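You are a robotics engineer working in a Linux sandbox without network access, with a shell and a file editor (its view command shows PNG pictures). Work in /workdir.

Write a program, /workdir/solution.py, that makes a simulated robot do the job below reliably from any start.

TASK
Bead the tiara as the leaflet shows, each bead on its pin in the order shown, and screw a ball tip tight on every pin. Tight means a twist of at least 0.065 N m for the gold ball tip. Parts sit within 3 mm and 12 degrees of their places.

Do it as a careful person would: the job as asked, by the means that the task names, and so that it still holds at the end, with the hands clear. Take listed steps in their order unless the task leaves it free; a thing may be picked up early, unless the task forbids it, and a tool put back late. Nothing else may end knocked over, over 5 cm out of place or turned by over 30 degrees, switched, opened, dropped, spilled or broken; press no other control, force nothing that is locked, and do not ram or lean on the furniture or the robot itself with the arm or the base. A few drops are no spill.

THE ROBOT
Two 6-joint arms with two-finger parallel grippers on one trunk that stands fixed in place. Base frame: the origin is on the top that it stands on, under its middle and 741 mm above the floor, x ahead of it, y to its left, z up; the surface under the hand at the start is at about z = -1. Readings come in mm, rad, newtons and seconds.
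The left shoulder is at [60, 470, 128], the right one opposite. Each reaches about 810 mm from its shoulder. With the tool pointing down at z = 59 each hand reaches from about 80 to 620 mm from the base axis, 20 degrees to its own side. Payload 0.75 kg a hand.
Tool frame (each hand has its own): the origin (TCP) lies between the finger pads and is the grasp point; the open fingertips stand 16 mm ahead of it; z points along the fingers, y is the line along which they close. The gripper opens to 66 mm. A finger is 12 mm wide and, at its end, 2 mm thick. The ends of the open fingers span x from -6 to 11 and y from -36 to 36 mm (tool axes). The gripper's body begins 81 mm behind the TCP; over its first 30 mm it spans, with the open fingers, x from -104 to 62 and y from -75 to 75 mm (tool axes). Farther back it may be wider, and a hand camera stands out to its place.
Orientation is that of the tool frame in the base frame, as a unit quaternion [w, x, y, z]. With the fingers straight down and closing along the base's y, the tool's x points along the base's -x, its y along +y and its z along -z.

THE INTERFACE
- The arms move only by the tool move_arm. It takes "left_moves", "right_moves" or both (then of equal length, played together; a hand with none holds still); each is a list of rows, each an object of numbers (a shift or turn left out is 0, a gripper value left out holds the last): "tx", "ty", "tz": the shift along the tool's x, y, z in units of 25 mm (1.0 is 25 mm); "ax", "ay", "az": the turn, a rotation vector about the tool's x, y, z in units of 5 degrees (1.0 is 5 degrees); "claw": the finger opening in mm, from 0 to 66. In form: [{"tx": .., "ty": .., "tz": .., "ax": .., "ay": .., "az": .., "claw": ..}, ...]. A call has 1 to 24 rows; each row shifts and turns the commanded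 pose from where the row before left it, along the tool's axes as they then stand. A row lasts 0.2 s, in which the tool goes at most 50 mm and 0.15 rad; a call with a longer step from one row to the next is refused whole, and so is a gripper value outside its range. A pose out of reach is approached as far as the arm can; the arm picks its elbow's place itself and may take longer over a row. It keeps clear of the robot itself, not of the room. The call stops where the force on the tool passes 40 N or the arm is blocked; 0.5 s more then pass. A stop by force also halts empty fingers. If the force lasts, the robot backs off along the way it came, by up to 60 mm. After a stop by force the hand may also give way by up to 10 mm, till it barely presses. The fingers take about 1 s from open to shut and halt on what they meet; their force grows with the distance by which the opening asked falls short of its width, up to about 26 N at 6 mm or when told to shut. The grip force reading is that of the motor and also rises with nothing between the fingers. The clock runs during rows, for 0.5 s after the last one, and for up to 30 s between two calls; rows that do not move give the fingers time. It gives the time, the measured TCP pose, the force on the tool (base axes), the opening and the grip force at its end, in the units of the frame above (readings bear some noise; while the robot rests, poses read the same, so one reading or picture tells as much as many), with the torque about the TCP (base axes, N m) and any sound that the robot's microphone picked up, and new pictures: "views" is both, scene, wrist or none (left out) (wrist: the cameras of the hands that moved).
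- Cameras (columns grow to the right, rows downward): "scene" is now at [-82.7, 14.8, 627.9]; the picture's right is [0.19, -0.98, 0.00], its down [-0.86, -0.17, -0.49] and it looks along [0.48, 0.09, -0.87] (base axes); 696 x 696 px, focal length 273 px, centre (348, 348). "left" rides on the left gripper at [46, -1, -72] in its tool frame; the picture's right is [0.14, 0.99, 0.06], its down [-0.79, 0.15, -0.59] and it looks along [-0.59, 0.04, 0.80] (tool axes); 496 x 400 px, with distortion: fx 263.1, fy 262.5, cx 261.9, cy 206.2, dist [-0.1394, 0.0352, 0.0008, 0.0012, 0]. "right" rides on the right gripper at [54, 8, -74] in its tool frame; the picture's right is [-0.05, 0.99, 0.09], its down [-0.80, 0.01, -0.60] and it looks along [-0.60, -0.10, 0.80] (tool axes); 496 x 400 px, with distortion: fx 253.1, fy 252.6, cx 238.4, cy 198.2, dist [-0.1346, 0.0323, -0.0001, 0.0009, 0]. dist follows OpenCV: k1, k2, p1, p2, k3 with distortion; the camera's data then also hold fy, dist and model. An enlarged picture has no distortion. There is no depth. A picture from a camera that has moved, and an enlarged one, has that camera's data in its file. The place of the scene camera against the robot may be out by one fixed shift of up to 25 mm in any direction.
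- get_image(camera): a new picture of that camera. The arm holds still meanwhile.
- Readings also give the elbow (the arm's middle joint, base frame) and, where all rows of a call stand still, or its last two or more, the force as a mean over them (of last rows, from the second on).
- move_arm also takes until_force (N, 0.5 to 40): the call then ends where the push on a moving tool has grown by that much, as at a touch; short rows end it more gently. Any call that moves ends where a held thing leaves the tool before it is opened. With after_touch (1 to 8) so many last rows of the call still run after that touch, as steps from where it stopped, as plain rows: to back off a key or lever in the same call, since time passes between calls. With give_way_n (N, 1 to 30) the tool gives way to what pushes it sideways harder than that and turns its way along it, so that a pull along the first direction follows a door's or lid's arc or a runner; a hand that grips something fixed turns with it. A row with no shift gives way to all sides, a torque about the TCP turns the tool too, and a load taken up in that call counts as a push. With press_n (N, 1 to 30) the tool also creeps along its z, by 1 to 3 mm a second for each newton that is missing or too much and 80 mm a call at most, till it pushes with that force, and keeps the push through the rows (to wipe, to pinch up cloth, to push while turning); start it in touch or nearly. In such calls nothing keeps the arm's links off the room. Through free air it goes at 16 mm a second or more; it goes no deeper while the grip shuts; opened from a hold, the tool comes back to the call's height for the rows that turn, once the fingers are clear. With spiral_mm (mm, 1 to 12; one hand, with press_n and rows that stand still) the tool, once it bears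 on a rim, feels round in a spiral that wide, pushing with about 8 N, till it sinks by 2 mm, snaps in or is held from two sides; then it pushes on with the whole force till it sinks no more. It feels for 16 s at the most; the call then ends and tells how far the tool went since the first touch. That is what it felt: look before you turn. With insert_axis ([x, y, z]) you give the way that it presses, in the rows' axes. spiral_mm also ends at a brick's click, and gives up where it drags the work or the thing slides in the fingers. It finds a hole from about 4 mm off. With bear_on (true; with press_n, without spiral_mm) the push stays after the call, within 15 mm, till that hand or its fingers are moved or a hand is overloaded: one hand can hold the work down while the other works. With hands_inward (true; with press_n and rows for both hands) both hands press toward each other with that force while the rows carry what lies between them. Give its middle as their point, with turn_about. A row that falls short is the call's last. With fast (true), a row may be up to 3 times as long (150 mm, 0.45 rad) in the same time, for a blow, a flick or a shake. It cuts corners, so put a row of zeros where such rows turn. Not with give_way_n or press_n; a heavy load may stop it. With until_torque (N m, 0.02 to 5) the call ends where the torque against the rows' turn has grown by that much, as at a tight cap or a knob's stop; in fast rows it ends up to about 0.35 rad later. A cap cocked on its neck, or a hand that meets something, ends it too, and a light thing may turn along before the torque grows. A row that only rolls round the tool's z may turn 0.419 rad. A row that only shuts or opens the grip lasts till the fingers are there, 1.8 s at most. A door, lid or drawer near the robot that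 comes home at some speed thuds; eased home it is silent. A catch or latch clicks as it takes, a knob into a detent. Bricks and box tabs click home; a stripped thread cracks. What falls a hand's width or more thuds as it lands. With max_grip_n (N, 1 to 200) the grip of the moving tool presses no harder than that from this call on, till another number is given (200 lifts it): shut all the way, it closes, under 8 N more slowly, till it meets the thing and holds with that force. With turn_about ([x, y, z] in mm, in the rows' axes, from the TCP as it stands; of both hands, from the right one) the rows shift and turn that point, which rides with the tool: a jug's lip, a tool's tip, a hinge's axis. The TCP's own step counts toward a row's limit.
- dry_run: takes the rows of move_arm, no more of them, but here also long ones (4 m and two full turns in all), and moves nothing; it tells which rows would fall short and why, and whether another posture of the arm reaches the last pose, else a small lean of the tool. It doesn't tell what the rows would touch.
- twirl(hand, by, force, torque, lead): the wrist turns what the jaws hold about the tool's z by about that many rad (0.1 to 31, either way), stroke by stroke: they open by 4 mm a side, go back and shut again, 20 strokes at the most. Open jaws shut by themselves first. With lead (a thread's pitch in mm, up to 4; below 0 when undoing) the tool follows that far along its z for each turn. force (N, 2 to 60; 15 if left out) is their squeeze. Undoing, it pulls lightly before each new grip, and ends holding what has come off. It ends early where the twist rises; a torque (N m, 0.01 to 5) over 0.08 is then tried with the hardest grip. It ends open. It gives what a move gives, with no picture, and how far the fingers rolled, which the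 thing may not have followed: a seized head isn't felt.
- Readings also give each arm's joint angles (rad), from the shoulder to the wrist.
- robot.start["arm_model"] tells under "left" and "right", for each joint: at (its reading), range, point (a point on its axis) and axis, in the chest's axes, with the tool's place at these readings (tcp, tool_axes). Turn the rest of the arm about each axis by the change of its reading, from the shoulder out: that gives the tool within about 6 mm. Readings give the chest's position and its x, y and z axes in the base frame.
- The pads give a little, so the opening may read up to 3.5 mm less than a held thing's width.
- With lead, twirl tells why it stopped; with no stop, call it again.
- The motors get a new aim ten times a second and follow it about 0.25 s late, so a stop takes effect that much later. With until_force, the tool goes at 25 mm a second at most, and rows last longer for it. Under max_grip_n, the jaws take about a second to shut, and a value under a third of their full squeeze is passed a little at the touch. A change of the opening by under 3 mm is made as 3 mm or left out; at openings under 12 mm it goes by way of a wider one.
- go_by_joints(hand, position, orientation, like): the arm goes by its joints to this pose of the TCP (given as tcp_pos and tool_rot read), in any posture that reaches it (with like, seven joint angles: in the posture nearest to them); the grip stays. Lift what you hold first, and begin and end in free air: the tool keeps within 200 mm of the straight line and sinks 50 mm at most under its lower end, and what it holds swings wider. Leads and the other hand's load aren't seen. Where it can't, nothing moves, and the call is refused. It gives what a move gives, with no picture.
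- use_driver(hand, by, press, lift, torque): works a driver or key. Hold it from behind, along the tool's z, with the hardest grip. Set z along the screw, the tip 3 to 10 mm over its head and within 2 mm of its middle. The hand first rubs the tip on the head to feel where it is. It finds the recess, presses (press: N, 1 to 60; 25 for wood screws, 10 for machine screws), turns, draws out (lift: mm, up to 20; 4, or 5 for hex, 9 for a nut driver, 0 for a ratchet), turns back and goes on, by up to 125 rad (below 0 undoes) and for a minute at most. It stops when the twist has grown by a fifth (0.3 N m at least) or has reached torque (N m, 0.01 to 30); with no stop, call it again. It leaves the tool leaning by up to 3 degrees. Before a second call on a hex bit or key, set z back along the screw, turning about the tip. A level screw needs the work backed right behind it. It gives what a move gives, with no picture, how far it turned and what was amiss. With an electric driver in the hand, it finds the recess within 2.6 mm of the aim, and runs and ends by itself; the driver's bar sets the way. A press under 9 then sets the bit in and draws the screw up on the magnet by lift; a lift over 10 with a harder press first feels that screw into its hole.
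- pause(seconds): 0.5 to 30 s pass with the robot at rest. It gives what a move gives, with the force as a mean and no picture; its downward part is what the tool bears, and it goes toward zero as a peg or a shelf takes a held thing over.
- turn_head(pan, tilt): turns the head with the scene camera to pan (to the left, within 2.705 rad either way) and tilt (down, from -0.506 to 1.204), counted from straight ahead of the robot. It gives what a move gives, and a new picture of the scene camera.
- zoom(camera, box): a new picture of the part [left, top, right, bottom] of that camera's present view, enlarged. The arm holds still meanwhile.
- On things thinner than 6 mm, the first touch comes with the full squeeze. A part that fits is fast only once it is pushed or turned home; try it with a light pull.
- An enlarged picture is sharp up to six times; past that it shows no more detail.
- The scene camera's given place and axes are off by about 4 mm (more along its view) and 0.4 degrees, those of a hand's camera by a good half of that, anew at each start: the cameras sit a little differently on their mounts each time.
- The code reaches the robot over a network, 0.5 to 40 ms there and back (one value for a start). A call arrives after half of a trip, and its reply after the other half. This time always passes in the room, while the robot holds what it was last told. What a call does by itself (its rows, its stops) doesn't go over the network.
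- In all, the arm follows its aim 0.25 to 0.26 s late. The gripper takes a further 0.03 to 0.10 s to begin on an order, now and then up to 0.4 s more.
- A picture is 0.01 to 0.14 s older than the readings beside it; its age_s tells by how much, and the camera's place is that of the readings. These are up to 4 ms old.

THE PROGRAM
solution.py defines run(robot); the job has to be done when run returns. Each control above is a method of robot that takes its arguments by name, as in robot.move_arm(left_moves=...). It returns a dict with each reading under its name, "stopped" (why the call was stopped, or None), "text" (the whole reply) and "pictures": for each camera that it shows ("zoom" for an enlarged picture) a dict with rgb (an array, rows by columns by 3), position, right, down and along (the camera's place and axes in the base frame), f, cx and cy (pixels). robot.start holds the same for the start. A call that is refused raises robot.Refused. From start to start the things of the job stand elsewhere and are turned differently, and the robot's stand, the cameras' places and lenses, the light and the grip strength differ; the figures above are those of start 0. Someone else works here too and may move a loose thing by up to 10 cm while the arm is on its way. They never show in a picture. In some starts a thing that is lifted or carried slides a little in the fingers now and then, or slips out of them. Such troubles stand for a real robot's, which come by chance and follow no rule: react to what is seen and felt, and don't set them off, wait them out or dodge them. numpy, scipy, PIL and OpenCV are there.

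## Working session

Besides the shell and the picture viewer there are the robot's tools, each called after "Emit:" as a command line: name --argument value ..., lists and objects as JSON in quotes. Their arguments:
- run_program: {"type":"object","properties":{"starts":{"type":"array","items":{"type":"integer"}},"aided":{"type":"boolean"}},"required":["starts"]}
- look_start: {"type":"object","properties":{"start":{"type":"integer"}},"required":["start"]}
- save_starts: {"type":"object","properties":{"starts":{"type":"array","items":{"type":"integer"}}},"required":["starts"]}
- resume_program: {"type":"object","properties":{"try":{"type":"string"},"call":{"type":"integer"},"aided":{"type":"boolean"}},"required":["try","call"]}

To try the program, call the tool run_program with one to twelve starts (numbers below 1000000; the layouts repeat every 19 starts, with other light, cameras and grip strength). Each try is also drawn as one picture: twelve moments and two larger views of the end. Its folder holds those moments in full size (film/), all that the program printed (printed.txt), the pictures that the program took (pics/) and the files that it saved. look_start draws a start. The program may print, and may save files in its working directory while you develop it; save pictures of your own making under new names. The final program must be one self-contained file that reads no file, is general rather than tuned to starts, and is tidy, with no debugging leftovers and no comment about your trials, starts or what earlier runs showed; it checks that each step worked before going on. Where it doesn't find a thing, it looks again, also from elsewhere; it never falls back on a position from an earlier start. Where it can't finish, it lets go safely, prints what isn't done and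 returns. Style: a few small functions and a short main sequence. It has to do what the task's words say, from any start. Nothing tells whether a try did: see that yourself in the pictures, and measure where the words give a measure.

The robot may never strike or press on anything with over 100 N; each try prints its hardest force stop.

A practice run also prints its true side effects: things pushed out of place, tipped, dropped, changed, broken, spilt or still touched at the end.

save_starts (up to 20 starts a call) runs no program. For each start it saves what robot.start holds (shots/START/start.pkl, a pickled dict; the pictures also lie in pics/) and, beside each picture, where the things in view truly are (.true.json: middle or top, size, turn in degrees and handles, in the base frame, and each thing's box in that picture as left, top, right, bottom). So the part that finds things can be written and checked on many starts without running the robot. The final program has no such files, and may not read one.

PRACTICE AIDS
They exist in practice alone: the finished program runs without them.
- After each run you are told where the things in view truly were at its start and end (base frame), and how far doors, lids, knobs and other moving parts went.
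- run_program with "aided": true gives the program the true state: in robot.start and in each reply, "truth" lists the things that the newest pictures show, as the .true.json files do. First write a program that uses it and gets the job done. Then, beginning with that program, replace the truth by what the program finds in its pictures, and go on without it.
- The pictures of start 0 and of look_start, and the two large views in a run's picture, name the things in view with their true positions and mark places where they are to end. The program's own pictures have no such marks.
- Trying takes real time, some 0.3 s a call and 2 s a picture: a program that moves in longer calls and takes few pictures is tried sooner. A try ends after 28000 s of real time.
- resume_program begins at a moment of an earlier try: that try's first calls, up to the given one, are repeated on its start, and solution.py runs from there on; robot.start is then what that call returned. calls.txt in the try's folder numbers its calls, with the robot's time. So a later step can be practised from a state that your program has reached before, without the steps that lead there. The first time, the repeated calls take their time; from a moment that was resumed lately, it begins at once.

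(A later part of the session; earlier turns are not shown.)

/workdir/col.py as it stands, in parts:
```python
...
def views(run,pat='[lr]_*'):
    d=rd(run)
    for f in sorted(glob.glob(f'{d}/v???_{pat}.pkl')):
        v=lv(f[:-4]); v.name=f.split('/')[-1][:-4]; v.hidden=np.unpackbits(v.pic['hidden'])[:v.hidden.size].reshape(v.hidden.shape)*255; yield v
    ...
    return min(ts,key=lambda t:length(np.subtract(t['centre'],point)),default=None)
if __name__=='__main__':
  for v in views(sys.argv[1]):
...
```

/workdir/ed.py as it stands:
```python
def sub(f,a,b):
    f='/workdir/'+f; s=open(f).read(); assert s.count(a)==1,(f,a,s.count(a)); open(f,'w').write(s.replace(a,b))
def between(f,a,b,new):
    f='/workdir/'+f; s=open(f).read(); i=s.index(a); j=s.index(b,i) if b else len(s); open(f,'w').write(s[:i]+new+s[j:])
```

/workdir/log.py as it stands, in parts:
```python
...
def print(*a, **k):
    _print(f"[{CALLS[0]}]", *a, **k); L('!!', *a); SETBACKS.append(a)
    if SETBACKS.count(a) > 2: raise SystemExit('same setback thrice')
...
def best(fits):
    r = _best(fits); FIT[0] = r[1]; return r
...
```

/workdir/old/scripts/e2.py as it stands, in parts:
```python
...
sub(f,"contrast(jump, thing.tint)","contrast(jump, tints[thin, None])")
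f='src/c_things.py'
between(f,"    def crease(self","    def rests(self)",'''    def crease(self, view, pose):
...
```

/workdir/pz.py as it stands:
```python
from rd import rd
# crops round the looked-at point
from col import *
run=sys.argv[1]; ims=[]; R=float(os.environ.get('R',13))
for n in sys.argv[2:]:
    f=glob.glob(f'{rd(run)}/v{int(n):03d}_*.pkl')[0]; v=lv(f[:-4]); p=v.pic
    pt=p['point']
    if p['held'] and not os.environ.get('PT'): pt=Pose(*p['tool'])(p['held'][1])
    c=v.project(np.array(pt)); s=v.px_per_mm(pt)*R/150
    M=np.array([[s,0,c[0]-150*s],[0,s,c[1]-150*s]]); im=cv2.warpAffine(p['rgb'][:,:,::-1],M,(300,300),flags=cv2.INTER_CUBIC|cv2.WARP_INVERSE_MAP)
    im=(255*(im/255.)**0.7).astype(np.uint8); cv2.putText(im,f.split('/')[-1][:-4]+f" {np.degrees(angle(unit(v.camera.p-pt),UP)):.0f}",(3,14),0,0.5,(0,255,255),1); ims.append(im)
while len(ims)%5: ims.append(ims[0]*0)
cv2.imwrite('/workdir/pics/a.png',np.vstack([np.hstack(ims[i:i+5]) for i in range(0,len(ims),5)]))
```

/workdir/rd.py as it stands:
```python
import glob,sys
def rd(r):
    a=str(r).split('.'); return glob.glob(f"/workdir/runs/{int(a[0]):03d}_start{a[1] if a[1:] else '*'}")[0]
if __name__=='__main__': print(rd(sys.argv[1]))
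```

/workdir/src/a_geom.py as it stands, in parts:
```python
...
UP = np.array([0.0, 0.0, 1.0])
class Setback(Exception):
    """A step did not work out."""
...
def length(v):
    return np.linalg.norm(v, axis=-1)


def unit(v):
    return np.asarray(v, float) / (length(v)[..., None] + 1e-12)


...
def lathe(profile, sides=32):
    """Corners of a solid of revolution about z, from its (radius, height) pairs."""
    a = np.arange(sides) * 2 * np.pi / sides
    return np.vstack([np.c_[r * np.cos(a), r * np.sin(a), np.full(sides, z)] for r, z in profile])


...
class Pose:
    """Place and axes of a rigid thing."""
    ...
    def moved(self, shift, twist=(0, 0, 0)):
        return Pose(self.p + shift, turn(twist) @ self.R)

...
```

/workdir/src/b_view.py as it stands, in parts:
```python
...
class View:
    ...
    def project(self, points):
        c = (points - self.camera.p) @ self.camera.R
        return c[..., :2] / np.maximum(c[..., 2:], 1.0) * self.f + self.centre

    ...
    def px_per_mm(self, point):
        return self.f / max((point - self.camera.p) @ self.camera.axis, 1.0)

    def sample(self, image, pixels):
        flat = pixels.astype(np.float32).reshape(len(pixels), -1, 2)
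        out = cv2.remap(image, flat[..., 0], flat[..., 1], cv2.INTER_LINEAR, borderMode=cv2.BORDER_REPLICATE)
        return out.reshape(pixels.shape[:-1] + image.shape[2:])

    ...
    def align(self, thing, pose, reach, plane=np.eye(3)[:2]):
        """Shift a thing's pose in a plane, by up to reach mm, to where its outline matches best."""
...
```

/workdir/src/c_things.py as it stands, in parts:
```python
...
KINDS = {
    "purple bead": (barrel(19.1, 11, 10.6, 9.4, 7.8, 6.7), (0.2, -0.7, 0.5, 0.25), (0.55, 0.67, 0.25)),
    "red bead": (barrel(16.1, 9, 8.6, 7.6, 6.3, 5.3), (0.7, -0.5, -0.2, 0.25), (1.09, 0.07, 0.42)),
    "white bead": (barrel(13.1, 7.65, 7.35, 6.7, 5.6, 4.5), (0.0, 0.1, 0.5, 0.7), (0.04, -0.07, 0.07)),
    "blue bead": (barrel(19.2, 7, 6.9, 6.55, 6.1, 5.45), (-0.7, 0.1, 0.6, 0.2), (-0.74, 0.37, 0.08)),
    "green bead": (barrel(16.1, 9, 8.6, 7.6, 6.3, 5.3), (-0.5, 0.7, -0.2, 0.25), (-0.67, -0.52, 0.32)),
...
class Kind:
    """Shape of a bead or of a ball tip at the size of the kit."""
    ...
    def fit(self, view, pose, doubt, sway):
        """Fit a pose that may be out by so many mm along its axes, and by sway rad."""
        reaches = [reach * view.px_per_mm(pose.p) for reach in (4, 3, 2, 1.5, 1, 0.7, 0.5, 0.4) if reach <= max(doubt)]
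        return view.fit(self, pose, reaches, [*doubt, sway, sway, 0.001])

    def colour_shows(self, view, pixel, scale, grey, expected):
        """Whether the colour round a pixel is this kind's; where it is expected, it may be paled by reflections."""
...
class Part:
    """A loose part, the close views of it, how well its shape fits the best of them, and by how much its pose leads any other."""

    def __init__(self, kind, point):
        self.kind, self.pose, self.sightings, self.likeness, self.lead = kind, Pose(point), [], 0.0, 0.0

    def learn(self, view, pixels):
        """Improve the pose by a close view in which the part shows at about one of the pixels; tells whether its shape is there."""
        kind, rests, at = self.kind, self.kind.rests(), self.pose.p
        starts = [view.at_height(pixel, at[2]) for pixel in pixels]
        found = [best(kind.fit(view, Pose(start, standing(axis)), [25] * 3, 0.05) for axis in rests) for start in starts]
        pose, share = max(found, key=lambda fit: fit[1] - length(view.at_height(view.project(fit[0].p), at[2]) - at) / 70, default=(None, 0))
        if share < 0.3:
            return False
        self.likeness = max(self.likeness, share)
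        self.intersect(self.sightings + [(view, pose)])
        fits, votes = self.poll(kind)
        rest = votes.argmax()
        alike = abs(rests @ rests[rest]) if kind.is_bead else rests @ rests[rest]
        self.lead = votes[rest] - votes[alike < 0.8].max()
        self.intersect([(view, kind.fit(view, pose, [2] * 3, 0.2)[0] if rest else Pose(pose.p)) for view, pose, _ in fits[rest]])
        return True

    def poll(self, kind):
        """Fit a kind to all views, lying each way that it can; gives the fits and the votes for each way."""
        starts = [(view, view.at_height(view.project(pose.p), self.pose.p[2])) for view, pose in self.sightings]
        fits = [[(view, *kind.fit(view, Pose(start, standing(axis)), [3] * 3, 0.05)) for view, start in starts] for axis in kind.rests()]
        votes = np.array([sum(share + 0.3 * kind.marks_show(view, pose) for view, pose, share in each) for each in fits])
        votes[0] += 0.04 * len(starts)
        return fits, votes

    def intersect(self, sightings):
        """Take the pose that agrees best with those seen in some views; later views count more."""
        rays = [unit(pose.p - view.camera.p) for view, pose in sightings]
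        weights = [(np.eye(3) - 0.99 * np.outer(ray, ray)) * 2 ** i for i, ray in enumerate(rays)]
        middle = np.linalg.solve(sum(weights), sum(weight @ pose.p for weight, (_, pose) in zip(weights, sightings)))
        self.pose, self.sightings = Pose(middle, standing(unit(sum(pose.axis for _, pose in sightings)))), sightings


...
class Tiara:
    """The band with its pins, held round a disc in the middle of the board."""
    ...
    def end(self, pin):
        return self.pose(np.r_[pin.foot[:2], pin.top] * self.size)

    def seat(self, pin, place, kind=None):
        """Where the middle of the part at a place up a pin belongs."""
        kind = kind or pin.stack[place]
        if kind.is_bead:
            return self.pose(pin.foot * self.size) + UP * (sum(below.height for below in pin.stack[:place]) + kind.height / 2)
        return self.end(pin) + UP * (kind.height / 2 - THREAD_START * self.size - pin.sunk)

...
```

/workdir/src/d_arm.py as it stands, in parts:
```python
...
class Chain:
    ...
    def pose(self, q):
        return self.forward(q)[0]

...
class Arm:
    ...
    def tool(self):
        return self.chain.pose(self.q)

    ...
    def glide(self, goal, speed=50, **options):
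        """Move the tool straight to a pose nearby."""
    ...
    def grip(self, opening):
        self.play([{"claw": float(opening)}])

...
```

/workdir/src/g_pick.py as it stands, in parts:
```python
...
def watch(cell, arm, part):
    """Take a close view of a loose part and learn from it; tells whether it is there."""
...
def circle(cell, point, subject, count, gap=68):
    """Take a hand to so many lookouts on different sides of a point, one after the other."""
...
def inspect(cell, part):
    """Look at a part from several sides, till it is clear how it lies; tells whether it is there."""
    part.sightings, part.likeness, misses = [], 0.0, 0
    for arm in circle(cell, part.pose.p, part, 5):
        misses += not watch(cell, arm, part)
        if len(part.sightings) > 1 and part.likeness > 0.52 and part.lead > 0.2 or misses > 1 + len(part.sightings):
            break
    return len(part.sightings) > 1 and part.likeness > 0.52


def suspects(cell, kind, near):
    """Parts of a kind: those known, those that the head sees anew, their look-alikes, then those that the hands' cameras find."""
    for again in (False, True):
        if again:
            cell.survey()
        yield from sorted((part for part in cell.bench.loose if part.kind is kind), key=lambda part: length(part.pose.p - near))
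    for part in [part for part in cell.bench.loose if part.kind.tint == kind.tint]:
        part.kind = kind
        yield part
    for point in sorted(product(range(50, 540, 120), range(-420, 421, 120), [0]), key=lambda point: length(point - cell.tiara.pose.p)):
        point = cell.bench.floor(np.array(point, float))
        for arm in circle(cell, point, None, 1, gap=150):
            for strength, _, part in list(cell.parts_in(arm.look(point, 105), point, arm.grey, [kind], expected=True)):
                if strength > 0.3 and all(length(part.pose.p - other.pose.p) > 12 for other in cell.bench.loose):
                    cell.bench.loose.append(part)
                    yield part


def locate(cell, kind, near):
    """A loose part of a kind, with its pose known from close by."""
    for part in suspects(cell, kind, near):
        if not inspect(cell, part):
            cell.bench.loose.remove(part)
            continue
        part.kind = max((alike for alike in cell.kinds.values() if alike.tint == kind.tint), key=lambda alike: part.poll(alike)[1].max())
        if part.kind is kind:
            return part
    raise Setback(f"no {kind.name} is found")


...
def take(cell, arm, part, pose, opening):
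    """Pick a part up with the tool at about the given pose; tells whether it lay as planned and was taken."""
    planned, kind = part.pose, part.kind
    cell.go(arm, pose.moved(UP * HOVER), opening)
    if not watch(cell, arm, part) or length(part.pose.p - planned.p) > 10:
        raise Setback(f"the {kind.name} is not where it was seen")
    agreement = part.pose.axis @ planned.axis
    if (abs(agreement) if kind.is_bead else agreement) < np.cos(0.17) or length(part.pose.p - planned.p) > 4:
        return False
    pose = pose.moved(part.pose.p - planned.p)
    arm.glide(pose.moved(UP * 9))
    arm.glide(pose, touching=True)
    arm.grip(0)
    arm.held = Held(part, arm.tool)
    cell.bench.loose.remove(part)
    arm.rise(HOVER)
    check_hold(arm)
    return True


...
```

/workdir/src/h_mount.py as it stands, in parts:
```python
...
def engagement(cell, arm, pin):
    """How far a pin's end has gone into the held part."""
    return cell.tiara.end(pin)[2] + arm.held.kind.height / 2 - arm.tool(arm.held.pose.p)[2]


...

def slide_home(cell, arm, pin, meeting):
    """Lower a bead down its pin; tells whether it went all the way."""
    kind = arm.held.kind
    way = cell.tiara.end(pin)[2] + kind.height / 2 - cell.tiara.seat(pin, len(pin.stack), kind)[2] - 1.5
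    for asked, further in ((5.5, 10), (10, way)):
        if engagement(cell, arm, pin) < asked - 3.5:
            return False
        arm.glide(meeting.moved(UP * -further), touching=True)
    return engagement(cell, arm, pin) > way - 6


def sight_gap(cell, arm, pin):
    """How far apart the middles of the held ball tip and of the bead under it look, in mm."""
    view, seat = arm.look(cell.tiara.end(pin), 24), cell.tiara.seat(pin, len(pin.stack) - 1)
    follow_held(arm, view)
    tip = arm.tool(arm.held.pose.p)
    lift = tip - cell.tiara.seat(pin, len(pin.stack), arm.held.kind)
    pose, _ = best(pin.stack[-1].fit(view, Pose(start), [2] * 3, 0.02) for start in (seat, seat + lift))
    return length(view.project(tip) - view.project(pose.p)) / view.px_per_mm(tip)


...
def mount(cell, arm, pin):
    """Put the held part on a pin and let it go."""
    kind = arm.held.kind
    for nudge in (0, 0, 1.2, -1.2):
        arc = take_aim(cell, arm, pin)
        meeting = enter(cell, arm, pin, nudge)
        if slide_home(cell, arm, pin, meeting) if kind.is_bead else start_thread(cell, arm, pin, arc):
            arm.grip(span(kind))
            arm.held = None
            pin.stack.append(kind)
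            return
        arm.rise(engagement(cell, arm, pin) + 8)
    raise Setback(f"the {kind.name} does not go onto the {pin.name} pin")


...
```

View /workdir/pics/a.png

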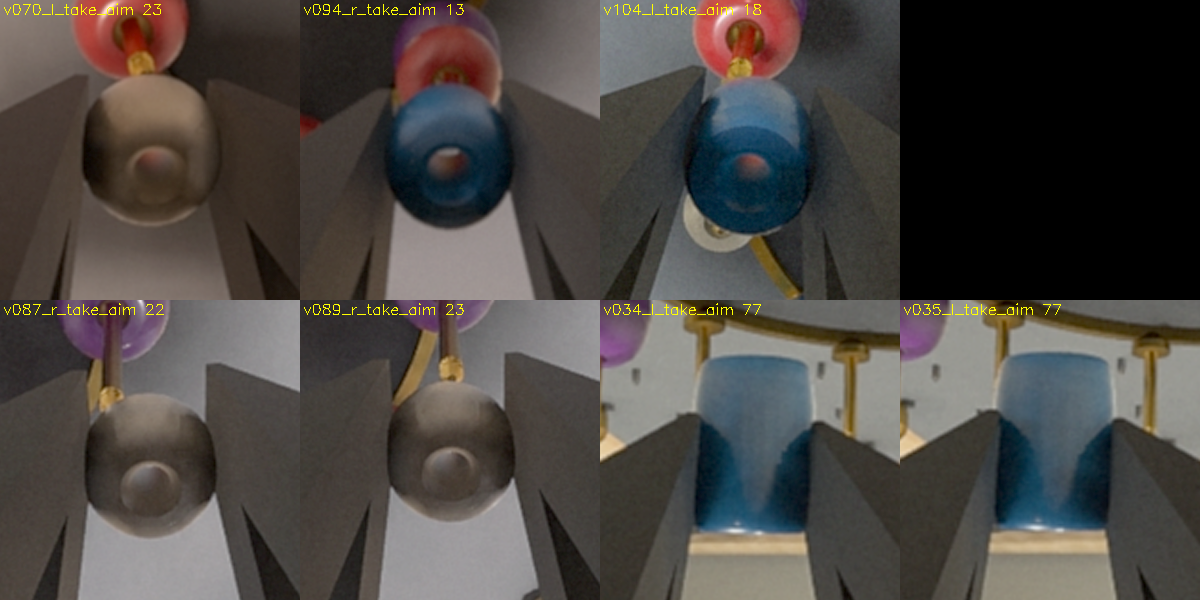

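```bash
cd /workdir && cat > /tmp/e1.py <<'EOF'
import sys; sys.path.insert(0,'/workdir')
from ed import *
sub('src/c_things.py','''"""A loose part, the close views of it, how well its shape fits the best of them, and by how much its pose leads any other."""''',
 '''"""A loose part, the close views of it, how well its shape fits each of them, and by how much its pose leads any other."""''')
sub('src/c_things.py',"self.sightings, self.likeness, self.lead = kind, Pose(point), [], 0.0, 0.0","self.sightings, self.shares, self.lead = kind, Pose(point), [], [], 0.0")
sub('src/c_things.py',"at[2]) - at) / 70,","at[2]) - at) / 150,")
sub('src/c_things.py',"self.likeness = max(self.likeness, share)","self.shares.append(share)")
sub('src/c_things.py','''some views; later views count more."""''','''some views; later and clearer views count more."""''')
sub('src/c_things.py',"* 2 ** i for i, ray in enumerate(rays)]","* 2 ** i * self.shares[i] ** 3 for i, ray in enumerate(rays)]")
between('src/g_pick.py','    part.sightings, part.likeness, misses','\n\ndef suspects','''    part.sightings, part.shares, misses = [], [], 0
    for arm in circle(cell, part.pose.p, part, 5):
        misses += not watch(cell, arm, part)
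        if sum(share > 0.52 for share in part.shares) > 1 and part.lead > 0.2 or misses > 1 + len(part.shares):
            break
    return len(part.shares) > 1 and max(part.shares) > 0.52
''')
sub('src/g_pick.py',"key=lambda alike: part.poll(alike)[1].max())","\n                        key=lambda alike: part.poll(alike)[1].max() + 0.1 * (alike is kind))")
sub('src/g_pick.py',"if alike.tint == kind.tint), \n","if alike.tint == kind.tint),\n")
sub('src/g_pick.py','''    arm.glide(pose, touching=True)
    arm.grip(0)
''','''    arm.glide(pose, touching=True)
    if length(arm.tool.p - pose.p) > 5:
        raise Setback(f"the fingers do not get round the {kind.name}")
    arm.grip(0)
''')
between('src/h_mount.py','def slide_home','\n\ndef sight_gap','''def slide_home(cell, arm, pin, meeting):
    """Lower a bead down its pin as far as it goes freely; tells whether the pin is well inside it."""
    kind = arm.held.kind
    way = cell.tiara.end(pin)[2] + kind.height / 2 - cell.tiara.seat(pin, len(pin.stack), kind)[2] - 1.5
    for asked, further in ((5.5, 10), (10, 16), (16, way)):
        if asked < way and engagement(cell, arm, pin) > asked - 3.5:
            arm.glide(meeting.moved(UP * -min(further, way)), touching=True)
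    return engagement(cell, arm, pin) > 8
''')
EOF
python3 /tmp/e1.py; grep -h "  slide" runs/039_*/log.txt runs/036_*/log.txt | grep -v True | cut -c1-200; grep -h -B1 "  slide False" runs/039_*/log.txt runs/036_*/log.txt | grep enter| cut -c1-200
```

```text
[401 v114 932s]   slide False [-0.  -0.8  1. ] [-0.  -0.9 10.3] F [-2.1, 2.2, 12.2]
[411 v115 957s]   slide False [-0.  -0.9  2.4] [ 0.6 -0.4 10.5] F [-2.9, 4.3, 13.5]
[421 v116 981s]   slide False [0.3 0.3 0.1] [ 0.5 -0.2 10. ] F [-2.2, 1.5, 12.2]
[154 v46 415s]   slide False [ 0.3  0.  -1.3] [ 0.4 -0.6  4. ] F [-1.7, 2.3, 6.3]
[182 v51 442s]   slide False [ 1.9 -1.   0.9] [ 1.8 -1.2  8.3] F [4.4, -2.8, 14.5]
[111 v36 298s]   slide False [1.  0.7 0.4] [ 1.6 -0.3  6.6] F [-0.6, 3.1, 16.5]
[397 v121 1041s]   slide False [-0.2  1.5  2.5] [0.7 2.8 5.2] F [0.8, 3.5, 8.9]
[407 v123 1060s]   slide False [-0.9  0.5 -0.4] [-1.   3.   6.7] F [-1.0, -2.6, 10.5]
[415 v124 1074s]   slide False [-1.   0.6  1.1] [-1.1  2.9  6.5] F [-0.5, -1.2, 10.8]
[200 v55 496s]   slide False [-1.3  0.2  2.9] [-0.3  0.7 13.2] F [-0.9, -5.3, 18.0]
[210 v56 522s]   slide False [ 0.8 -0.   2. ] [ 1.4  0.8 13.1] F [-2.6, -7.3, 16.9]
[193 v61 465s]   slide False [-0.9  0.7  0.3] [-0.2  1.7  7.7] F [-0.3, -1.6, 8.9]
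[201 v62 478s]   slide False [-0.   0.2  1.6] [0.7 1.5 7.8] F [0.2, -2.9, 10.0]
[320 v94 729s]   slide False [0.7 2.  0.2] [ 1.6 -0.3  3.7] F [-0.3, 0.4, 2.1]
[352 v100 787s]   slide False [ 0.2  0.9 -0. ] [-0.2  1.   3.9] F [2.7, 5.7, 0.1]
[119 v39 312s]   slide False [ 0.2  0.5 -0.2] [-0.2  1.4  7. ] F [1.6, 1.4, 7.7]
[127 v40 323s]   slide False [-0.1  0.2  0.7] [-0.9  1.5  7. ] F [-0.1, -1.5, 6.2]
[135 v41 334s]   slide False [-0.6  0.7  0. ] [-1.3  1.7  7. ] F [3.1, 1.5, 10.1]
[231 v64 516s]   slide False [1.4 0.8 2. ] [1.7 3.1 5. ] F [1.7, 3.5, 10.0]
[241 v66 535s]   slide False [ 1.5 -0.3 -0.8] [1.7 1.3 6.9] F [-1.0, -3.5, 8.4]
[249 v67 549s]   slide False [-0.3  0.7 -0.5] [0.4 4.  6.2] F [0.1, 1.8, 7.4]
[144 v43 357s]   slide False [ 0.3 -0.  -1.6] [0.7 0.3 3.6] F [-0.8, -1.8, 5.4]
[92 v32 273s]   slide False [ 0.1  0.3 -0.3] [ 0.2 -1.4  7.2] F [1.8, 2.0, 10.8]
[100 v33 287s]   slide False [-0.4 -0.2 -0.1] [ 0.3 -0.7  4.7] F [-3.8, 6.2, 10.2]
[108 v34 299s]   slide False [-1.  -0.2 -0.2] [ 0.1 -2.   6.7] F [0.2, 1.0, 7.7]
[216 v64 513s]   slide False [-0.7  0.2 -0.3] [-0.2  0.5  6.9] F [-0.6, -2.9, 10.4]
[224 v65 528s]   slide False [-0.  -0.2 -0.8] [ 0.  -0.1  6.6] F [1.0, -2.9, 12.3]
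[411 v119 941s]   slide False [ 1.4 -1.1 -0.5] [1.9 0.2 5.4] F [0.6, -0.7, 12.6]
[169 v47 410s]   slide False [-0.   0.6  0.1] [0.5 1.6 6.8] F [-2.2, -4.3, 11.5]
[177 v48 424s]   slide False [-0.5 -0.2 -0.5] [ 1.5 -0.8  4.8] F [-1.9, -5.3, 8.5]
[185 v49 439s]   slide False [-0.5  0.3 -0.7] [-0.2  0.6  6.7] F [0.3, -4.0, 10.5]
[73 v27 214s]   slide False [ 0.5 -0.  -0.2] [1.8 1.7 6.4] F [1.3, 6.9, 2.7]
[223 v59 548s]   slide False [ 1.2 -0.1 -0.9] [1.7 0.8 4.7] F [-0.1, 0.6, 12.5]
[275 v70 653s]   slide False [ 0.3 -0.  -0.9] [ 1.4 -1.   4.1] F [-0.5, 0.2, 11.2]
[310 v78 724s]   slide False [-0.1 -0.6  1.3] [-0.  -0.1  3.6] F [0.1, 1.9, 7.7]
[318 v79 736s]   slide False [-0.3  0.4 -0.8] [ 0.5 -0.   3.7] F [-0.1, 3.7, 6.2]
[326 v80 749s]   slide False [-0.5  0.4 -1.6] [-0.8  0.1  3.6] F [0.6, 0.1, 4.1]
[371 v95 850s]   slide False [ 0.4 -0.4  3.4] [ 0.4 -0.4  7.8] F [-1.5, -3.9, 18.1]
[380 v96 867s]   slide False [ 0.8 -0.4  3.3] [ 0.7 -0.3  7.7] F [0.3, -4.8, 16.0]
[389 v97 883s]   slide False [-0.2  1.1  3.2] [-0.   0.9  7.6] F [0.4, -2.5, 16.9]
[398 v98 899s]   slide False [0.4 0.1 3. ] [ 0.4 -0.1  7.6] F [0.4, -5.0, 16.9]
[436 v112 983s]   slide False [ 0.5  0.7 -2.3] [ 0.8 -0.1  4.2] F [-0.2, 0.4, 11.8]
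[399 v114 921s]   enter 0 misses [-0.3 -0.1  1.7] [ 0.2 -0.2  0.2] [-0.3 -1.1 -0.1] F [-0.8, -0.8, 2.2]
[409 v115 947s]   enter 0 misses [0.2 0.4 0.6] [-0.1 -0.9 -0.4] [ 0.3 -1.9  1.5] F [-0.5, -0.6, 2.4]
[419 v116 972s]   enter 1.2 misses [1.2 0.7 0.7] [ 1.4 -0.   0.4] [0.  0.2 0.3] F [0.1, -0.6, 0.7]
[154 v46 415s]   enter 0 misses [ 0.3 -0.3  0.9] [ 0.3  0.  -1.3] [ 0.4 -0.6  4. ] F [-1.7, 2.3, 6.3]
[182 v51 442s]   enter 0 misses [ 0.9  1.  -0.5] [ 1.9 -1.   0.9] [ 1.8 -1.2  8.3] F [4.4, -2.8, 14.5]
[111 v36 298s]   enter 0 misses [ 0.9  0.5 -0.3] [1.  0.7 0.4] [ 1.6 -0.3  6.6] F [-0.6, 3.1, 16.5]
[397 v121 1041s]   enter 0 misses [-0.2  1.4  1.1] [-0.2  1.5  2.5] [0.7 2.8 5.2] F [0.8, 3.5, 8.9]
[407 v123 1060s]   enter 0 misses [-0.8  0.3  0.5] [-0.9  0.5 -0.4] [-1.   3.   6.7] F [-1.0, -2.6, 10.5]
[415 v124 1074s]   enter 1.2 misses [-1.   0.8  0.1] [-1.   0.6  1.1] [-1.1  2.9  6.5] F [-0.5, -1.2, 10.8]
[198 v55 484s]   enter 0 misses [ 0.2 -0.  -0.2] [0.1 0.1 1.1] [-1.2  0.1 -0.8] F [1.0, 0.8, 0.7]
[208 v56 513s]   enter 0 misses [0.5 0.8 0.4] [0.4 0.7 0.1] [ 0.2 -0.1  1.1] F [0.4, 0.8, 0.9]
[193 v61 465s]   enter 0 misses [0.5 1.8 0.9] [-0.9  0.7  0.3] [-0.2  1.7  7.7] F [-0.3, -1.6, 8.9]
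[201 v62 478s]   enter 0 misses [-0.3  0.1  1. ] [-0.   0.2  1.6] [0.7 1.5 7.8] F [0.2, -2.9, 10.0]
[319 v94 725s]   enter 0 misses [ 0.9 -1.1  0.2] [ 0.4 -0.1  0.7] [0.7 2.  0.2] F [0.5, -0.8, 1.8]
[351 v100 786s]   enter 0 misses [-0.2 -0.3 -0.2] [0.1 0.5 0.1] [ 0.2  0.9 -0. ] F [0.9, 1.0, 1.3]
[119 v39 312s]   enter 0 misses [0.4 0.1 0.3] [ 0.2  0.5 -0.2] [-0.2  1.4  7. ] F [1.6, 1.4, 7.7]
[127 v40 323s]   enter 0 misses [-0.6 -0.8 -0.8] [-0.1  0.2  0.7] [-0.9  1.5  7. ] F [-0.1, -1.5, 6.2]
[135 v41 334s]   enter 1.2 misses [-0.3  0.8 -0.6] [-0.6  0.7  0. ] [-1.3  1.7  7. ] F [3.1, 1.5, 10.1]
[231 v64 516s]   enter 0 misses [ 0.2 -2.1 -4.1] [1.4 0.8 2. ] [1.7 3.1 5. ] F [1.7, 3.5, 10.0]
[241 v66 535s]   enter 0 misses [ 1.5 -0.4  0.4] [ 1.5 -0.3 -0.8] [1.7 1.3 6.9] F [-1.0, -3.5, 8.4]
[249 v67 549s]   enter 1.2 misses [-0.8 -0.1 -1.1] [-0.3  0.7 -0.5] [0.4 4.  6.2] F [0.1, 1.8, 7.4]
[144 v43 357s]   enter 0 misses [ 1.4 -1.1  0.1] [ 0.3 -0.  -1.6] [0.7 0.3 3.6] F [-0.8, -1.8, 5.4]
[92 v32 273s]   enter 0 misses [ 0.1  0.6 -1.8] [ 0.1  0.3 -0.3] [ 0.2 -1.4  7.2] F [1.8, 2.0, 10.8]
[100 v33 287s]   enter 0 misses [ 1.1 -0.7  1.8] [-0.4 -0.2 -0.1] [ 0.3 -0.7  4.7] F [-3.8, 6.2, 10.2]
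[108 v34 299s]   enter 1.2 misses [-0.5 -0.8  1.2] [-1.  -0.2 -0.2] [ 0.1 -2.   6.7] F [0.2, 1.0, 7.7]
[216 v64 513s]   enter 0 misses [-0.6  0.4 -0.8] [-0.7  0.2 -0.3] [-0.2  0.5  6.9] F [-0.6, -2.9, 10.4]
[224 v65 528s]   enter 0 misses [0.1 0.  0.6] [-0.  -0.2 -0.8] [ 0.  -0.1  6.6] F [1.0, -2.9, 12.3]
[411 v119 941s]   enter 0 misses [ 0.6 -0.4  1.4] [ 1.4 -1.1 -0.5] [1.9 0.2 5.4] F [0.6, -0.7, 12.6]
[169 v47 410s]   enter 0 misses [-0.   0.3  0.3] [-0.   0.6  0.1] [0.5 1.6 6.8] F [-2.2, -4.3, 11.5]
[177 v48 424s]   enter 0 misses [-0.5  0.1 -0.4] [-0.5 -0.2 -0.5] [ 1.5 -0.8  4.8] F [-1.9, -5.3, 8.5]
[185 v49 439s]   enter 1.2 misses [ 0.2 -0.1  0.8] [-0.5  0.3 -0.7] [-0.2  0.6  6.7] F [0.3, -4.0, 10.5]
[73 v27 214s]   enter 0 misses [ 0.2 -1.1 -3.2] [ 0.5 -0.  -0.2] [1.8 1.7 6.4] F [1.3, 6.9, 2.7]
[223 v59 548s]   enter 0 misses [-0.3 -0.8 -0. ] [ 1.2 -0.1 -0.9] [1.7 0.8 4.7] F [-0.1, 0.6, 12.5]
[275 v70 653s]   enter 0 misses [ 0.3 -0.5  1.5] [ 0.3 -0.  -0.9] [ 1.4 -1.   4.1] F [-0.5, 0.2, 11.2]
[310 v78 724s]   enter 0 misses [-0.1 -0.6 -0.2] [-0.1 -0.6  1.3] [-0.  -0.1  3.6] F [0.1, 1.9, 7.7]
[318 v79 736s]   enter 0 misses [ 0.8 -0.7  0.1] [-0.3  0.4 -0.8] [ 0.5 -0.   3.7] F [-0.1, 3.7, 6.2]
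[326 v80 749s]   enter 1.2 misses [-0.6 -0.5 -0.2] [-0.5  0.4 -1.6] [-0.8  0.1  3.6] F [0.6, 0.1, 4.1]
[370 v95 845s]   enter 0 misses [-0.3 -0.5  0.7] [-0.  -0.6 -0.7] [ 0.4 -0.4  3.4] F [0.4, 0.2, 6.7]
[379 v96 863s]   enter 0 misses [-0.2 -0.7  1. ] [ 1.1 -0.3 -0.6] [ 0.8 -0.4  3.3] F [0.3, -6.6, 12.5]
[388 v97 879s]   enter 1.2 misses [ 0.6 -0.   0.8] [ 0.7  0.6 -0. ] [-0.2  1.1  3.2] F [-0.2, -3.8, 10.9]
[397 v98 895s]   enter -1.2 misses [ 0.5  1.6 -0.4] [0.4 0.9 1.6] [0.4 0.1 3. ] F [0.7, -0.1, 6.1]
[436 v112 983s]   enter 0 misses [-2.4  0.2 -0.7] [ 0.5  0.7 -2.3] [ 0.8 -0.1  4.2] F [-0.2, 0.4, 11.8]
```

```bash
cd /workdir && cat st.py; cat > /tmp/st2.py <<'EOF'
import glob,re
for f in sorted(glob.glob('/workdir/runs/03[69]_*/log.txt')):
    cur=None; out=[]
    for l in open(f):
        if 'STEP' in l: step=l.split('STEP')[1].strip()
        if ' plan ' in l:
            if cur and len(cur['t'])>1: out.append(cur)
            cur=dict(step=step,plan=l.split('plan')[1].strip(),t=[])
        if '  enter' in l: n=l.split('enter')[1].split()[0]
        if '  slide' in l or '  start' in l: cur['t'].append((n,'True' in l))
    if cur and len(cur['t'])>1: out.append(cur)
    for c in out: print(f.split('/')[-2],c['step'],'|',c['plan'],'|',' '.join(n+('+' if ok else 'x') for n,ok in c['t']))
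EOF
python3 /tmp/st2.py
```

```text
import re,glob,sys,numpy as np,collections
rows=[]; stage=collections.Counter()
vec=lambda s:np.array([float(x) for x in re.findall(r'-?\d+\.?\d*',s)])
for f in sorted(glob.glob('/workdir/runs/'+sys.argv[1]+'*/log.txt')):
    cur=None; sd=None; last=None
    for l in open(f):
        m=re.search(r'STEP (\w+) \w+ (.*)',l)
        if m: kind,pin=m.groups()
        m=re.search(r'learn \S+ +\S+ .*tilt (\d+)',l)
        if m: last=int(m[1])
        m=re.search(r'plan (\w+) tilt (-?\d+) phi (-?\d+) open \d+ (\w+)',l)
        if m:
            if sd is not None: stage[kind, sd<20, last<15 or last>165]+=1; sd=None
            cur=dict(run=f.split('/')[-2].replace('_start','.')[1:],kind=kind,pin=pin,phi=int(m[3]),tries='',err=[],call=l.split()[0][1:])
            if m[4]=='direct': rows.append(cur)
        m=re.search(r'set down .* lean (\d+)',l)
        if m: sd=int(m[1])
        if cur is None: continue
        m=re.search(r' held .*true(\[.*?\])',l)
        if m: h=vec(m[1])
        m=re.search(r' tiara .*true(\[.*?\])',l)
        if m: t=vec(m[1])
        if ' slide ' in l: cur['tries']+='+' if 'True' in l else '-'; cur['err'].append(h-t)
        if '!!' in l: cur['tries']+='B' if 'badly' in l else 'D' if 'not seen on' in l else '!'
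rows=[r for r in rows if r['kind']!='ball' and r['tries']]
for lo,hi in ((-99,-50),(-49,-35),(-34,-15),(-14,14),(15,30),(31,50),(51,99)):
    rs=[r for r in rows if lo<=r['phi']<=hi]
    print(lo,hi,len(rs),'first ok',sum(r['tries']=='+' for r in rs),'|',' '.join(f"{r['run']}@{r['call']}:{r['kind'][0]}{r['pin'].split()[-1][0]}{r['tries']}" for r in rs if r['tries']!='+'))
print(sorted(stage.items()))
036_start46 blue bead right outer | right tilt 20 phi -54 open 19 direct | 0x 0x
036_start48 blue bead right outer | right tilt 38 phi -54 open 22 direct | 0x 0x 1.2+
036_start48 white bead left inner | left tilt 0 phi 0 open 24 direct | 0x 0+
036_start48 red bead centre | right tilt 0 phi 0 open 26 direct | 0x 0+
036_start49 blue bead left outer | right tilt 41 phi -48 open 23 direct | 0x 0x 1.2x -1.2+
036_start50 white bead left inner | right tilt -6 phi -6 open 23 direct | 0x 0x 1.2x -1.2+
036_start53 red bead right inner | right tilt 0 phi 0 open 27 direct | 0x 0+
036_start54 blue bead left outer | left tilt 41 phi -48 open 22 direct | 0x 0x 1.2x -1.2+
036_start54 blue bead right outer | right tilt 38 phi -54 open 22 direct | 0x 0x 1.2+
036_start54 blue bead centre | right tilt 0 phi 0 open 22 direct | 0x 0+
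036_start74 blue bead right outer | right tilt 34 phi -60 open 24 direct | 0x 0x 1.2x -1.2+
036_start94 purple bead centre | right tilt 0 phi 0 open 30 direct | 0x 0+
036_start94 white bead centre | left tilt 0 phi 0 open 20 direct | 0x 0+
036_start94 red bead centre | left tilt 0 phi 0 open 26 direct | 0x 0+
036_start94 blue bead centre | left tilt 29 phi -60 open 22 direct | 0x 0x 1.2x -1.2+
036_start94 blue bead centre | left tilt 42 phi 42 open 18 direct | 0x 0x 1.2x -1.2x
036_start94 blue bead centre | left tilt -6 phi -6 open 22 direct | 0x 0+
039_start57 blue bead centre | left tilt -50 phi 54 open 23 direct | 0x 0x 1.2x
039_start60 red bead left inner | left tilt 0 phi 0 open 28 direct | 0x 0+
039_start62 blue bead right outer | left tilt 6 phi 6 open 24 direct | 0x 0+
039_start64 blue bead left outer | left tilt 0 phi 0 open 22 direct | 0x 0+
039_start64 red bead centre | right tilt 0 phi 0 open 26 direct | 0x 0x 1.2x -1.2+
```

```bash
cd /workdir && python3 - <<'EOF'
from ed import *
sub('src/h_mount.py',"(0, 0, 1.2, -1.2)","(0, 0, -1.2, 1.2)")
EOF
cat > /tmp/c5.py <<'EOF'
import sys; sys.path.insert(0,'/workdir')
from col import *
from multiprocessing import Pool
def stats(k,v,pixel,scale,grey):
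    rings = np.multiply.outer([0, 0.15, 0.3, 0.45, 0.6, 0.7,0.85], lathe([(1, 0)], 16)[:, :2])
    c = v.sample(v.log, pixel + rings * k.radius * scale)[3:].reshape(-1,3)
    h=c[:,::2]-c[:,1:2]-grey; own=k.looks[:2]
    return np.mean((unit(h)@unit(own)>0.9)&(length(h)>0.4*length(own)))
def one(d):
    run=os.path.basename(d).replace('_start','.').lstrip('0'); out=[]
    for pat in ('[lr]_sight_top','[lr]_take_aim'):
      for v in views(run,pat):
        p=v.pic; T=p['tiara']; t=Tiara(); t.pose=Pose(T[0],T[1]); t.size=T[2]; K={n:Kind(n,T[2]) for n in KINDS}
        for pin,s in zip(t.pins,T[3]): pin.stack=[K[n] for n in s]
        pin=min(t.pins,key=lambda pin:length((t.end(pin)-p['point'])[:2]))
        if 'aim' in pat and p['held'][0]!='ball tip' or not pin.stack: continue
        kind, seat = pin.stack[-1], t.seat(pin, len(pin.stack) - 1)
        pose, share = best(kind.fit(v, start, [3, 3, 0.1], 0.01) for start in (Pose(seat), v.align(kind, Pose(seat), 7)))
        px,sc=v.project(pose.p),v.px_per_mm(seat)
        out.append((run,v.name,kind.name,round(share,2),bool(kind.colour_shows(v,px,sc,p['grey'],True)),{n[:4]:round(stats(K[n],v,px,sc,p['grey']),2) for n in K if n!='white bead'}))
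    return out
if __name__=='__main__':
    ds=sorted(glob.glob('/workdir/runs/03[69]*'))
    R=[r for rs in Pool(2).map(one,ds,1) for r in rs]; pickle.dump(R,open('/tmp/c5.pkl','wb'))
    for r in R:
        if not r[4] or r[3]<0.4: print(*r)
    for k in KINDS:
        rs=[r for r in R if r[2]==k]
        if rs: print(k,len(rs),{n:(np.min([r[5][n] for r in rs]),np.max([r[5][n] for r in rs])) for n in rs[0][5]})
EOF
time python3 /tmp/c5.py 2>&1 | sed 's/np.float64//g'
```

```text
36.43 v146_l_sight_top ball tip 0.16 False {'purp': (0.0), 'red ': (0.0), 'blue': (0.2), 'gree': (0.02), 'yell': (0.09), 'ball': (0.12)}
36.43 v147_l_sight_top ball tip 0.32 False {'purp': (0.0), 'red ': (0.0), 'blue': (0.27), 'gree': (0.03), 'yell': (0.11), 'ball': (0.19)}
36.43 v156_l_sight_top ball tip 0.31 True {'purp': (0.0), 'red ': (0.0), 'blue': (0.08), 'gree': (0.0), 'yell': (0.5), 'ball': (0.56)}
36.43 v164_l_sight_top ball tip 0.15 False {'purp': (0.0), 'red ': (0.0), 'blue': (0.0), 'gree': (0.0), 'yell': (0.39), 'ball': (0.36)}
36.43 v165_l_sight_top ball tip 0.08 False {'purp': (0.0), 'red ': (0.0), 'blue': (0.0), 'gree': (0.0), 'yell': (0.0), 'ball': (0.0)}
36.43 v187_l_sight_top ball tip 0.07 False {'purp': (0.0), 'red ': (0.0), 'blue': (0.0), 'gree': (0.0), 'yell': (0.0), 'ball': (0.0)}
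36.43 v188_l_sight_top ball tip 0.09 False {'purp': (0.0), 'red ': (0.0), 'blue': (0.0), 'gree': (0.0), 'yell': (0.0), 'ball': (0.0)}
36.43 v203_l_sight_top ball tip 0.09 False {'purp': (0.0), 'red ': (0.0), 'blue': (0.0), 'gree': (0.0), 'yell': (0.0), 'ball': (0.0)}
36.43 v204_l_sight_top ball tip 0.1 False {'purp': (0.0), 'red ': (0.0), 'blue': (0.0), 'gree': (0.0), 'yell': (0.0), 'ball': (0.0)}
36.43 v224_l_sight_top ball tip 0.07 False {'purp': (0.0), 'red ': (0.0), 'blue': (0.0), 'gree': (0.0), 'yell': (0.0), 'ball': (0.0)}
36.43 v225_l_sight_top ball tip 0.07 False {'purp': (0.0), 'red ': (0.0), 'blue': (0.0), 'gree': (0.0), 'yell': (0.0), 'ball': (0.0)}
36.43 v239_l_sight_top ball tip 0.08 False {'purp': (0.0), 'red ': (0.0), 'blue': (0.0), 'gree': (0.0), 'yell': (0.0), 'ball': (0.0)}
36.43 v240_l_sight_top ball tip 0.08 False {'purp': (0.0), 'red ': (0.0), 'blue': (0.0), 'gree': (0.0), 'yell': (0.0), 'ball': (0.0)}
36.43 v258_l_sight_top ball tip 0.08 False {'purp': (0.0), 'red ': (0.0), 'blue': (0.0), 'gree': (0.0), 'yell': (0.0), 'ball': (0.0)}
36.43 v259_l_sight_top ball tip 0.08 False {'purp': (0.0), 'red ': (0.0), 'blue': (0.0), 'gree': (0.0), 'yell': (0.0), 'ball': (0.0)}
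36.43 v178_l_take_aim blue bead 0.09 False {'purp': (0.0), 'red ': (0.0), 'blue': (0.0), 'gree': (0.0), 'yell': (0.0), 'ball': (0.0)}
36.46 v066_r_sight_top blue bead 0.19 False {'purp': (0.0), 'red ': (0.0), 'blue': (0.0), 'gree': (0.0), 'yell': (0.0), 'ball': (0.0)}
36.46 v067_r_sight_top blue bead 0.21 False {'purp': (0.0), 'red ': (0.0), 'blue': (0.0), 'gree': (0.0), 'yell': (0.02), 'ball': (0.02)}
36.46 v190_r_sight_top ball tip 0.37 True {'purp': (0.0), 'red ': (0.0), 'blue': (0.0), 'gree': (0.0), 'yell': (0.92), 'ball': (0.97)}
36.47 v033_r_sight_top blue bead 0.67 False {'purp': (0.0), 'red ': (0.0), 'blue': (0.05), 'gree': (0.0), 'yell': (0.02), 'ball': (0.05)}
36.48 v041_l_sight_top blue bead 0.18 False {'purp': (0.0), 'red ': (0.0), 'blue': (0.0), 'gree': (0.0), 'yell': (0.0), 'ball': (0.0)}
36.48 v042_l_sight_top blue bead 0.18 False {'purp': (0.0), 'red ': (0.0), 'blue': (0.0), 'gree': (0.0), 'yell': (0.0), 'ball': (0.03)}
36.48 v064_r_sight_top blue bead 0.3 False {'purp': (0.11), 'red ': (0.0), 'blue': (0.0), 'gree': (0.0), 'yell': (0.12), 'ball': (0.2)}
36.48 v072_r_sight_top blue bead 0.17 False {'purp': (0.0), 'red ': (0.0), 'blue': (0.0), 'gree': (0.0), 'yell': (0.0), 'ball': (0.0)}
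36.48 v073_r_sight_top blue bead 0.17 False {'purp': (0.0), 'red ': (0.0), 'blue': (0.0), 'gree': (0.0), 'yell': (0.23), 'ball': (0.33)}
36.52 v034_r_sight_top blue bead 0.39 True {'purp': (0.0), 'red ': (0.0), 'blue': (0.89), 'gree': (0.0), 'yell': (0.0), 'ball': (0.0)}
36.52 v182_r_sight_top ball tip 0.37 True {'purp': (0.0), 'red ': (0.0), 'blue': (0.0), 'gree': (0.0), 'yell': (0.81), 'ball': (0.94)}
36.53 v156_r_sight_top ball tip 0.39 True {'purp': (0.0), 'red ': (0.0), 'blue': (0.0), 'gree': (0.0), 'yell': (0.89), 'ball': (0.98)}
36.54 v059_r_sight_top blue bead 0.16 False {'purp': (0.0), 'red ': (0.0), 'blue': (0.0), 'gree': (0.0), 'yell': (0.0), 'ball': (0.0)}
36.54 v060_r_sight_top blue bead 0.2 False {'purp': (0.0), 'red ': (0.0), 'blue': (0.0), 'gree': (0.0), 'yell': (0.34), 'ball': (0.47)}
36.54 v067_r_sight_top blue bead 0.31 False {'purp': (0.0), 'red ': (0.17), 'blue': (0.0), 'gree': (0.0), 'yell': (0.14), 'ball': (0.19)}
36.54 v075_r_sight_top blue bead 0.17 False {'purp': (0.0), 'red ': (0.0), 'blue': (0.0), 'gree': (0.0), 'yell': (0.0), 'ball': (0.0)}
36.54 v076_r_sight_top blue bead 0.14 False {'purp': (0.0), 'red ': (0.0), 'blue': (0.0), 'gree': (0.0), 'yell': (0.11), 'ball': (0.09)}
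36.54 v088_r_sight_top blue bead 0.17 False {'purp': (0.0), 'red ': (0.0), 'blue': (0.0), 'gree': (0.0), 'yell': (0.0), 'ball': (0.0)}
36.54 v089_r_sight_top blue bead 0.14 False {'purp': (0.0), 'red ': (0.0), 'blue': (0.0), 'gree': (0.0), 'yell': (0.09), 'ball': (0.09)}
36.94 v082_l_sight_top blue bead 0.41 False {'purp': (0.0), 'red ': (0.0), 'blue': (0.0), 'gree': (0.0), 'yell': (0.0), 'ball': (0.0)}
36.94 v090_l_sight_top blue bead 0.21 False {'purp': (0.0), 'red ': (0.56), 'blue': (0.0), 'gree': (0.0), 'yell': (0.05), 'ball': (0.06)}
36.94 v091_l_sight_top blue bead 0.25 True {'purp': (0.02), 'red ': (0.12), 'blue': (0.48), 'gree': (0.0), 'yell': (0.0), 'ball': (0.0)}
36.94 v107_l_sight_top blue bead 0.23 False {'purp': (0.0), 'red ': (0.12), 'blue': (0.0), 'gree': (0.0), 'yell': (0.08), 'ball': (0.16)}
36.94 v108_l_sight_top blue bead 0.19 False {'purp': (0.0), 'red ': (0.05), 'blue': (0.0), 'gree': (0.0), 'yell': (0.0), 'ball': (0.0)}
39.51 v061_r_sight_top blue bead 0.57 False {'purp': (0.0), 'red ': (0.0), 'blue': (0.16), 'gree': (0.0), 'yell': (0.0), 'ball': (0.03)}
39.57 v126_l_sight_top blue bead 0.19 False {'purp': (0.41), 'red ': (0.0), 'blue': (0.0), 'gree': (0.0), 'yell': (0.0), 'ball': (0.0)}
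39.57 v127_l_sight_top blue bead 0.09 False {'purp': (0.0), 'red ': (0.0), 'blue': (0.0), 'gree': (0.0), 'yell': (0.0), 'ball': (0.0)}
39.57 v135_l_sight_top blue bead 0.27 False {'purp': (0.17), 'red ': (0.08), 'blue': (0.0), 'gree': (0.0), 'yell': (0.03), 'ball': (0.03)}
39.60 v134_r_sight_top ball tip 0.39 True {'purp': (0.0), 'red ': (0.0), 'blue': (0.0), 'gree': (0.0), 'yell': (0.91), 'ball': (1.0)}
39.63 v187_l_sight_top ball tip 0.39 True {'purp': (0.0), 'red ': (0.0), 'blue': (0.0), 'gree': (0.0), 'yell': (0.97), 'ball': (1.0)}
39.64 v057_l_sight_top blue bead 0.57 False {'purp': (0.0), 'red ': (0.0), 'blue': (0.06), 'gree': (0.0), 'yell': (0.05), 'ball': (0.08)}
39.64 v098_l_sight_top white bead 0.55 False {'purp': (0.0), 'red ': (0.83), 'blue': (0.0), 'gree': (0.0), 'yell': (0.08), 'ball': (0.12)}
39.64 v106_l_sight_top white bead 0.48 False {'purp': (0.0), 'red ': (0.83), 'blue': (0.0), 'gree': (0.0), 'yell': (0.03), 'ball': (0.08)}
39.64 v107_l_sight_top white bead 0.47 False {'purp': (0.0), 'red ': (0.81), 'blue': (0.0), 'gree': (0.0), 'yell': (0.0), 'ball': (0.02)}
39.64 v222_l_sight_top ball tip 0.3 True {'purp': (0.0), 'red ': (0.0), 'blue': (0.0), 'gree': (0.0), 'yell': (0.59), 'ball': (0.72)}
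39.64 v223_l_sight_top ball tip 0.23 False {'purp': (0.0), 'red ': (0.0), 'blue': (0.06), 'gree': (0.0), 'yell': (0.03), 'ball': (0.06)}
39.64 v213_r_take_aim blue bead 0.68 False {'purp': (0.0), 'red ': (0.03), 'blue': (0.36), 'gree': (0.0), 'yell': (0.11), 'ball': (0.16)}
39.93 v036_l_sight_top blue bead 0.43 False {'purp': (0.0), 'red ': (0.0), 'blue': (0.25), 'gree': (0.0), 'yell': (0.03), 'ball': (0.09)}
purple bead 23 {'purp': ((0.45), (0.92)), 'red ': ((0.02), (0.14)), 'blue': ((0.0), (0.0)), 'gree': ((0.0), (0.0)), 'yell': ((0.0), (0.08)), 'ball': ((0.0), (0.09))}
red bead 69 {'purp': ((0.0), (0.03)), 'red ': ((0.52), (0.97)), 'blue': ((0.0), (0.0)), 'gree': ((0.0), (0.0)), 'yell': ((0.0), (0.09)), 'ball': ((0.0), (0.12))}
white bead 121 {'purp': ((0.0), (0.11)), 'red ': ((0.0), (0.83)), 'blue': ((0.0), (0.0)), 'gree': ((0.0), (0.0)), 'yell': ((0.0), (0.2)), 'ball': ((0.02), (0.77))}
blue bead 176 {'purp': ((0.0), (0.41)), 'red ': ((0.0), (0.56)), 'blue': ((0.0), (0.89)), 'gree': ((0.0), (0.03)), 'yell': ((0.0), (0.34)), 'ball': ((0.0), (0.47))}
ball tip 1068 {'purp': ((0.0), (0.05)), 'red ': ((0.0), (0.03)), 'blue': ((0.0), (0.27)), 'gree': ((0.0), (0.03)), 'yell': ((0.0), (1.0)), 'ball': ((0.0), (1.0))}
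real	1m21.368s
user	2m23.455s
sys	0m9.682s
```

```bash
cd /workdir && for a in "36.47 33" "39.51 61" "39.64 57" "39.93 36" "36.94 82"; do PT=1 R=16 python3 pz.py $a; cp pics/a.png "pics/t_${a// /_}.png"; done; PT=1 R=22 python3 pz.py 39.64 213; cp pics/a.png pics/t_x.png; for a in "39.60 134" "39.63 187" "36.53 156" "39.64 222"; do PT=1 R=16 python3 pz.py $a; cp pics/a.png "pics/u_${a// /_}.png"; done; python3 -c "
import cv2,numpy as np,glob
a=[cv2.imread(f)[:,:300] for f in sorted(glob.glob('pics/t_*.png'))+sorted(glob.glob('pics/u_*.png'))]
cv2.imwrite('pics/a.png',np.vstack([np.hstack(a[:5]),np.hstack(a[5:10])]))"; rm pics/t_* pics/u_*
```

```text
(no output)
```

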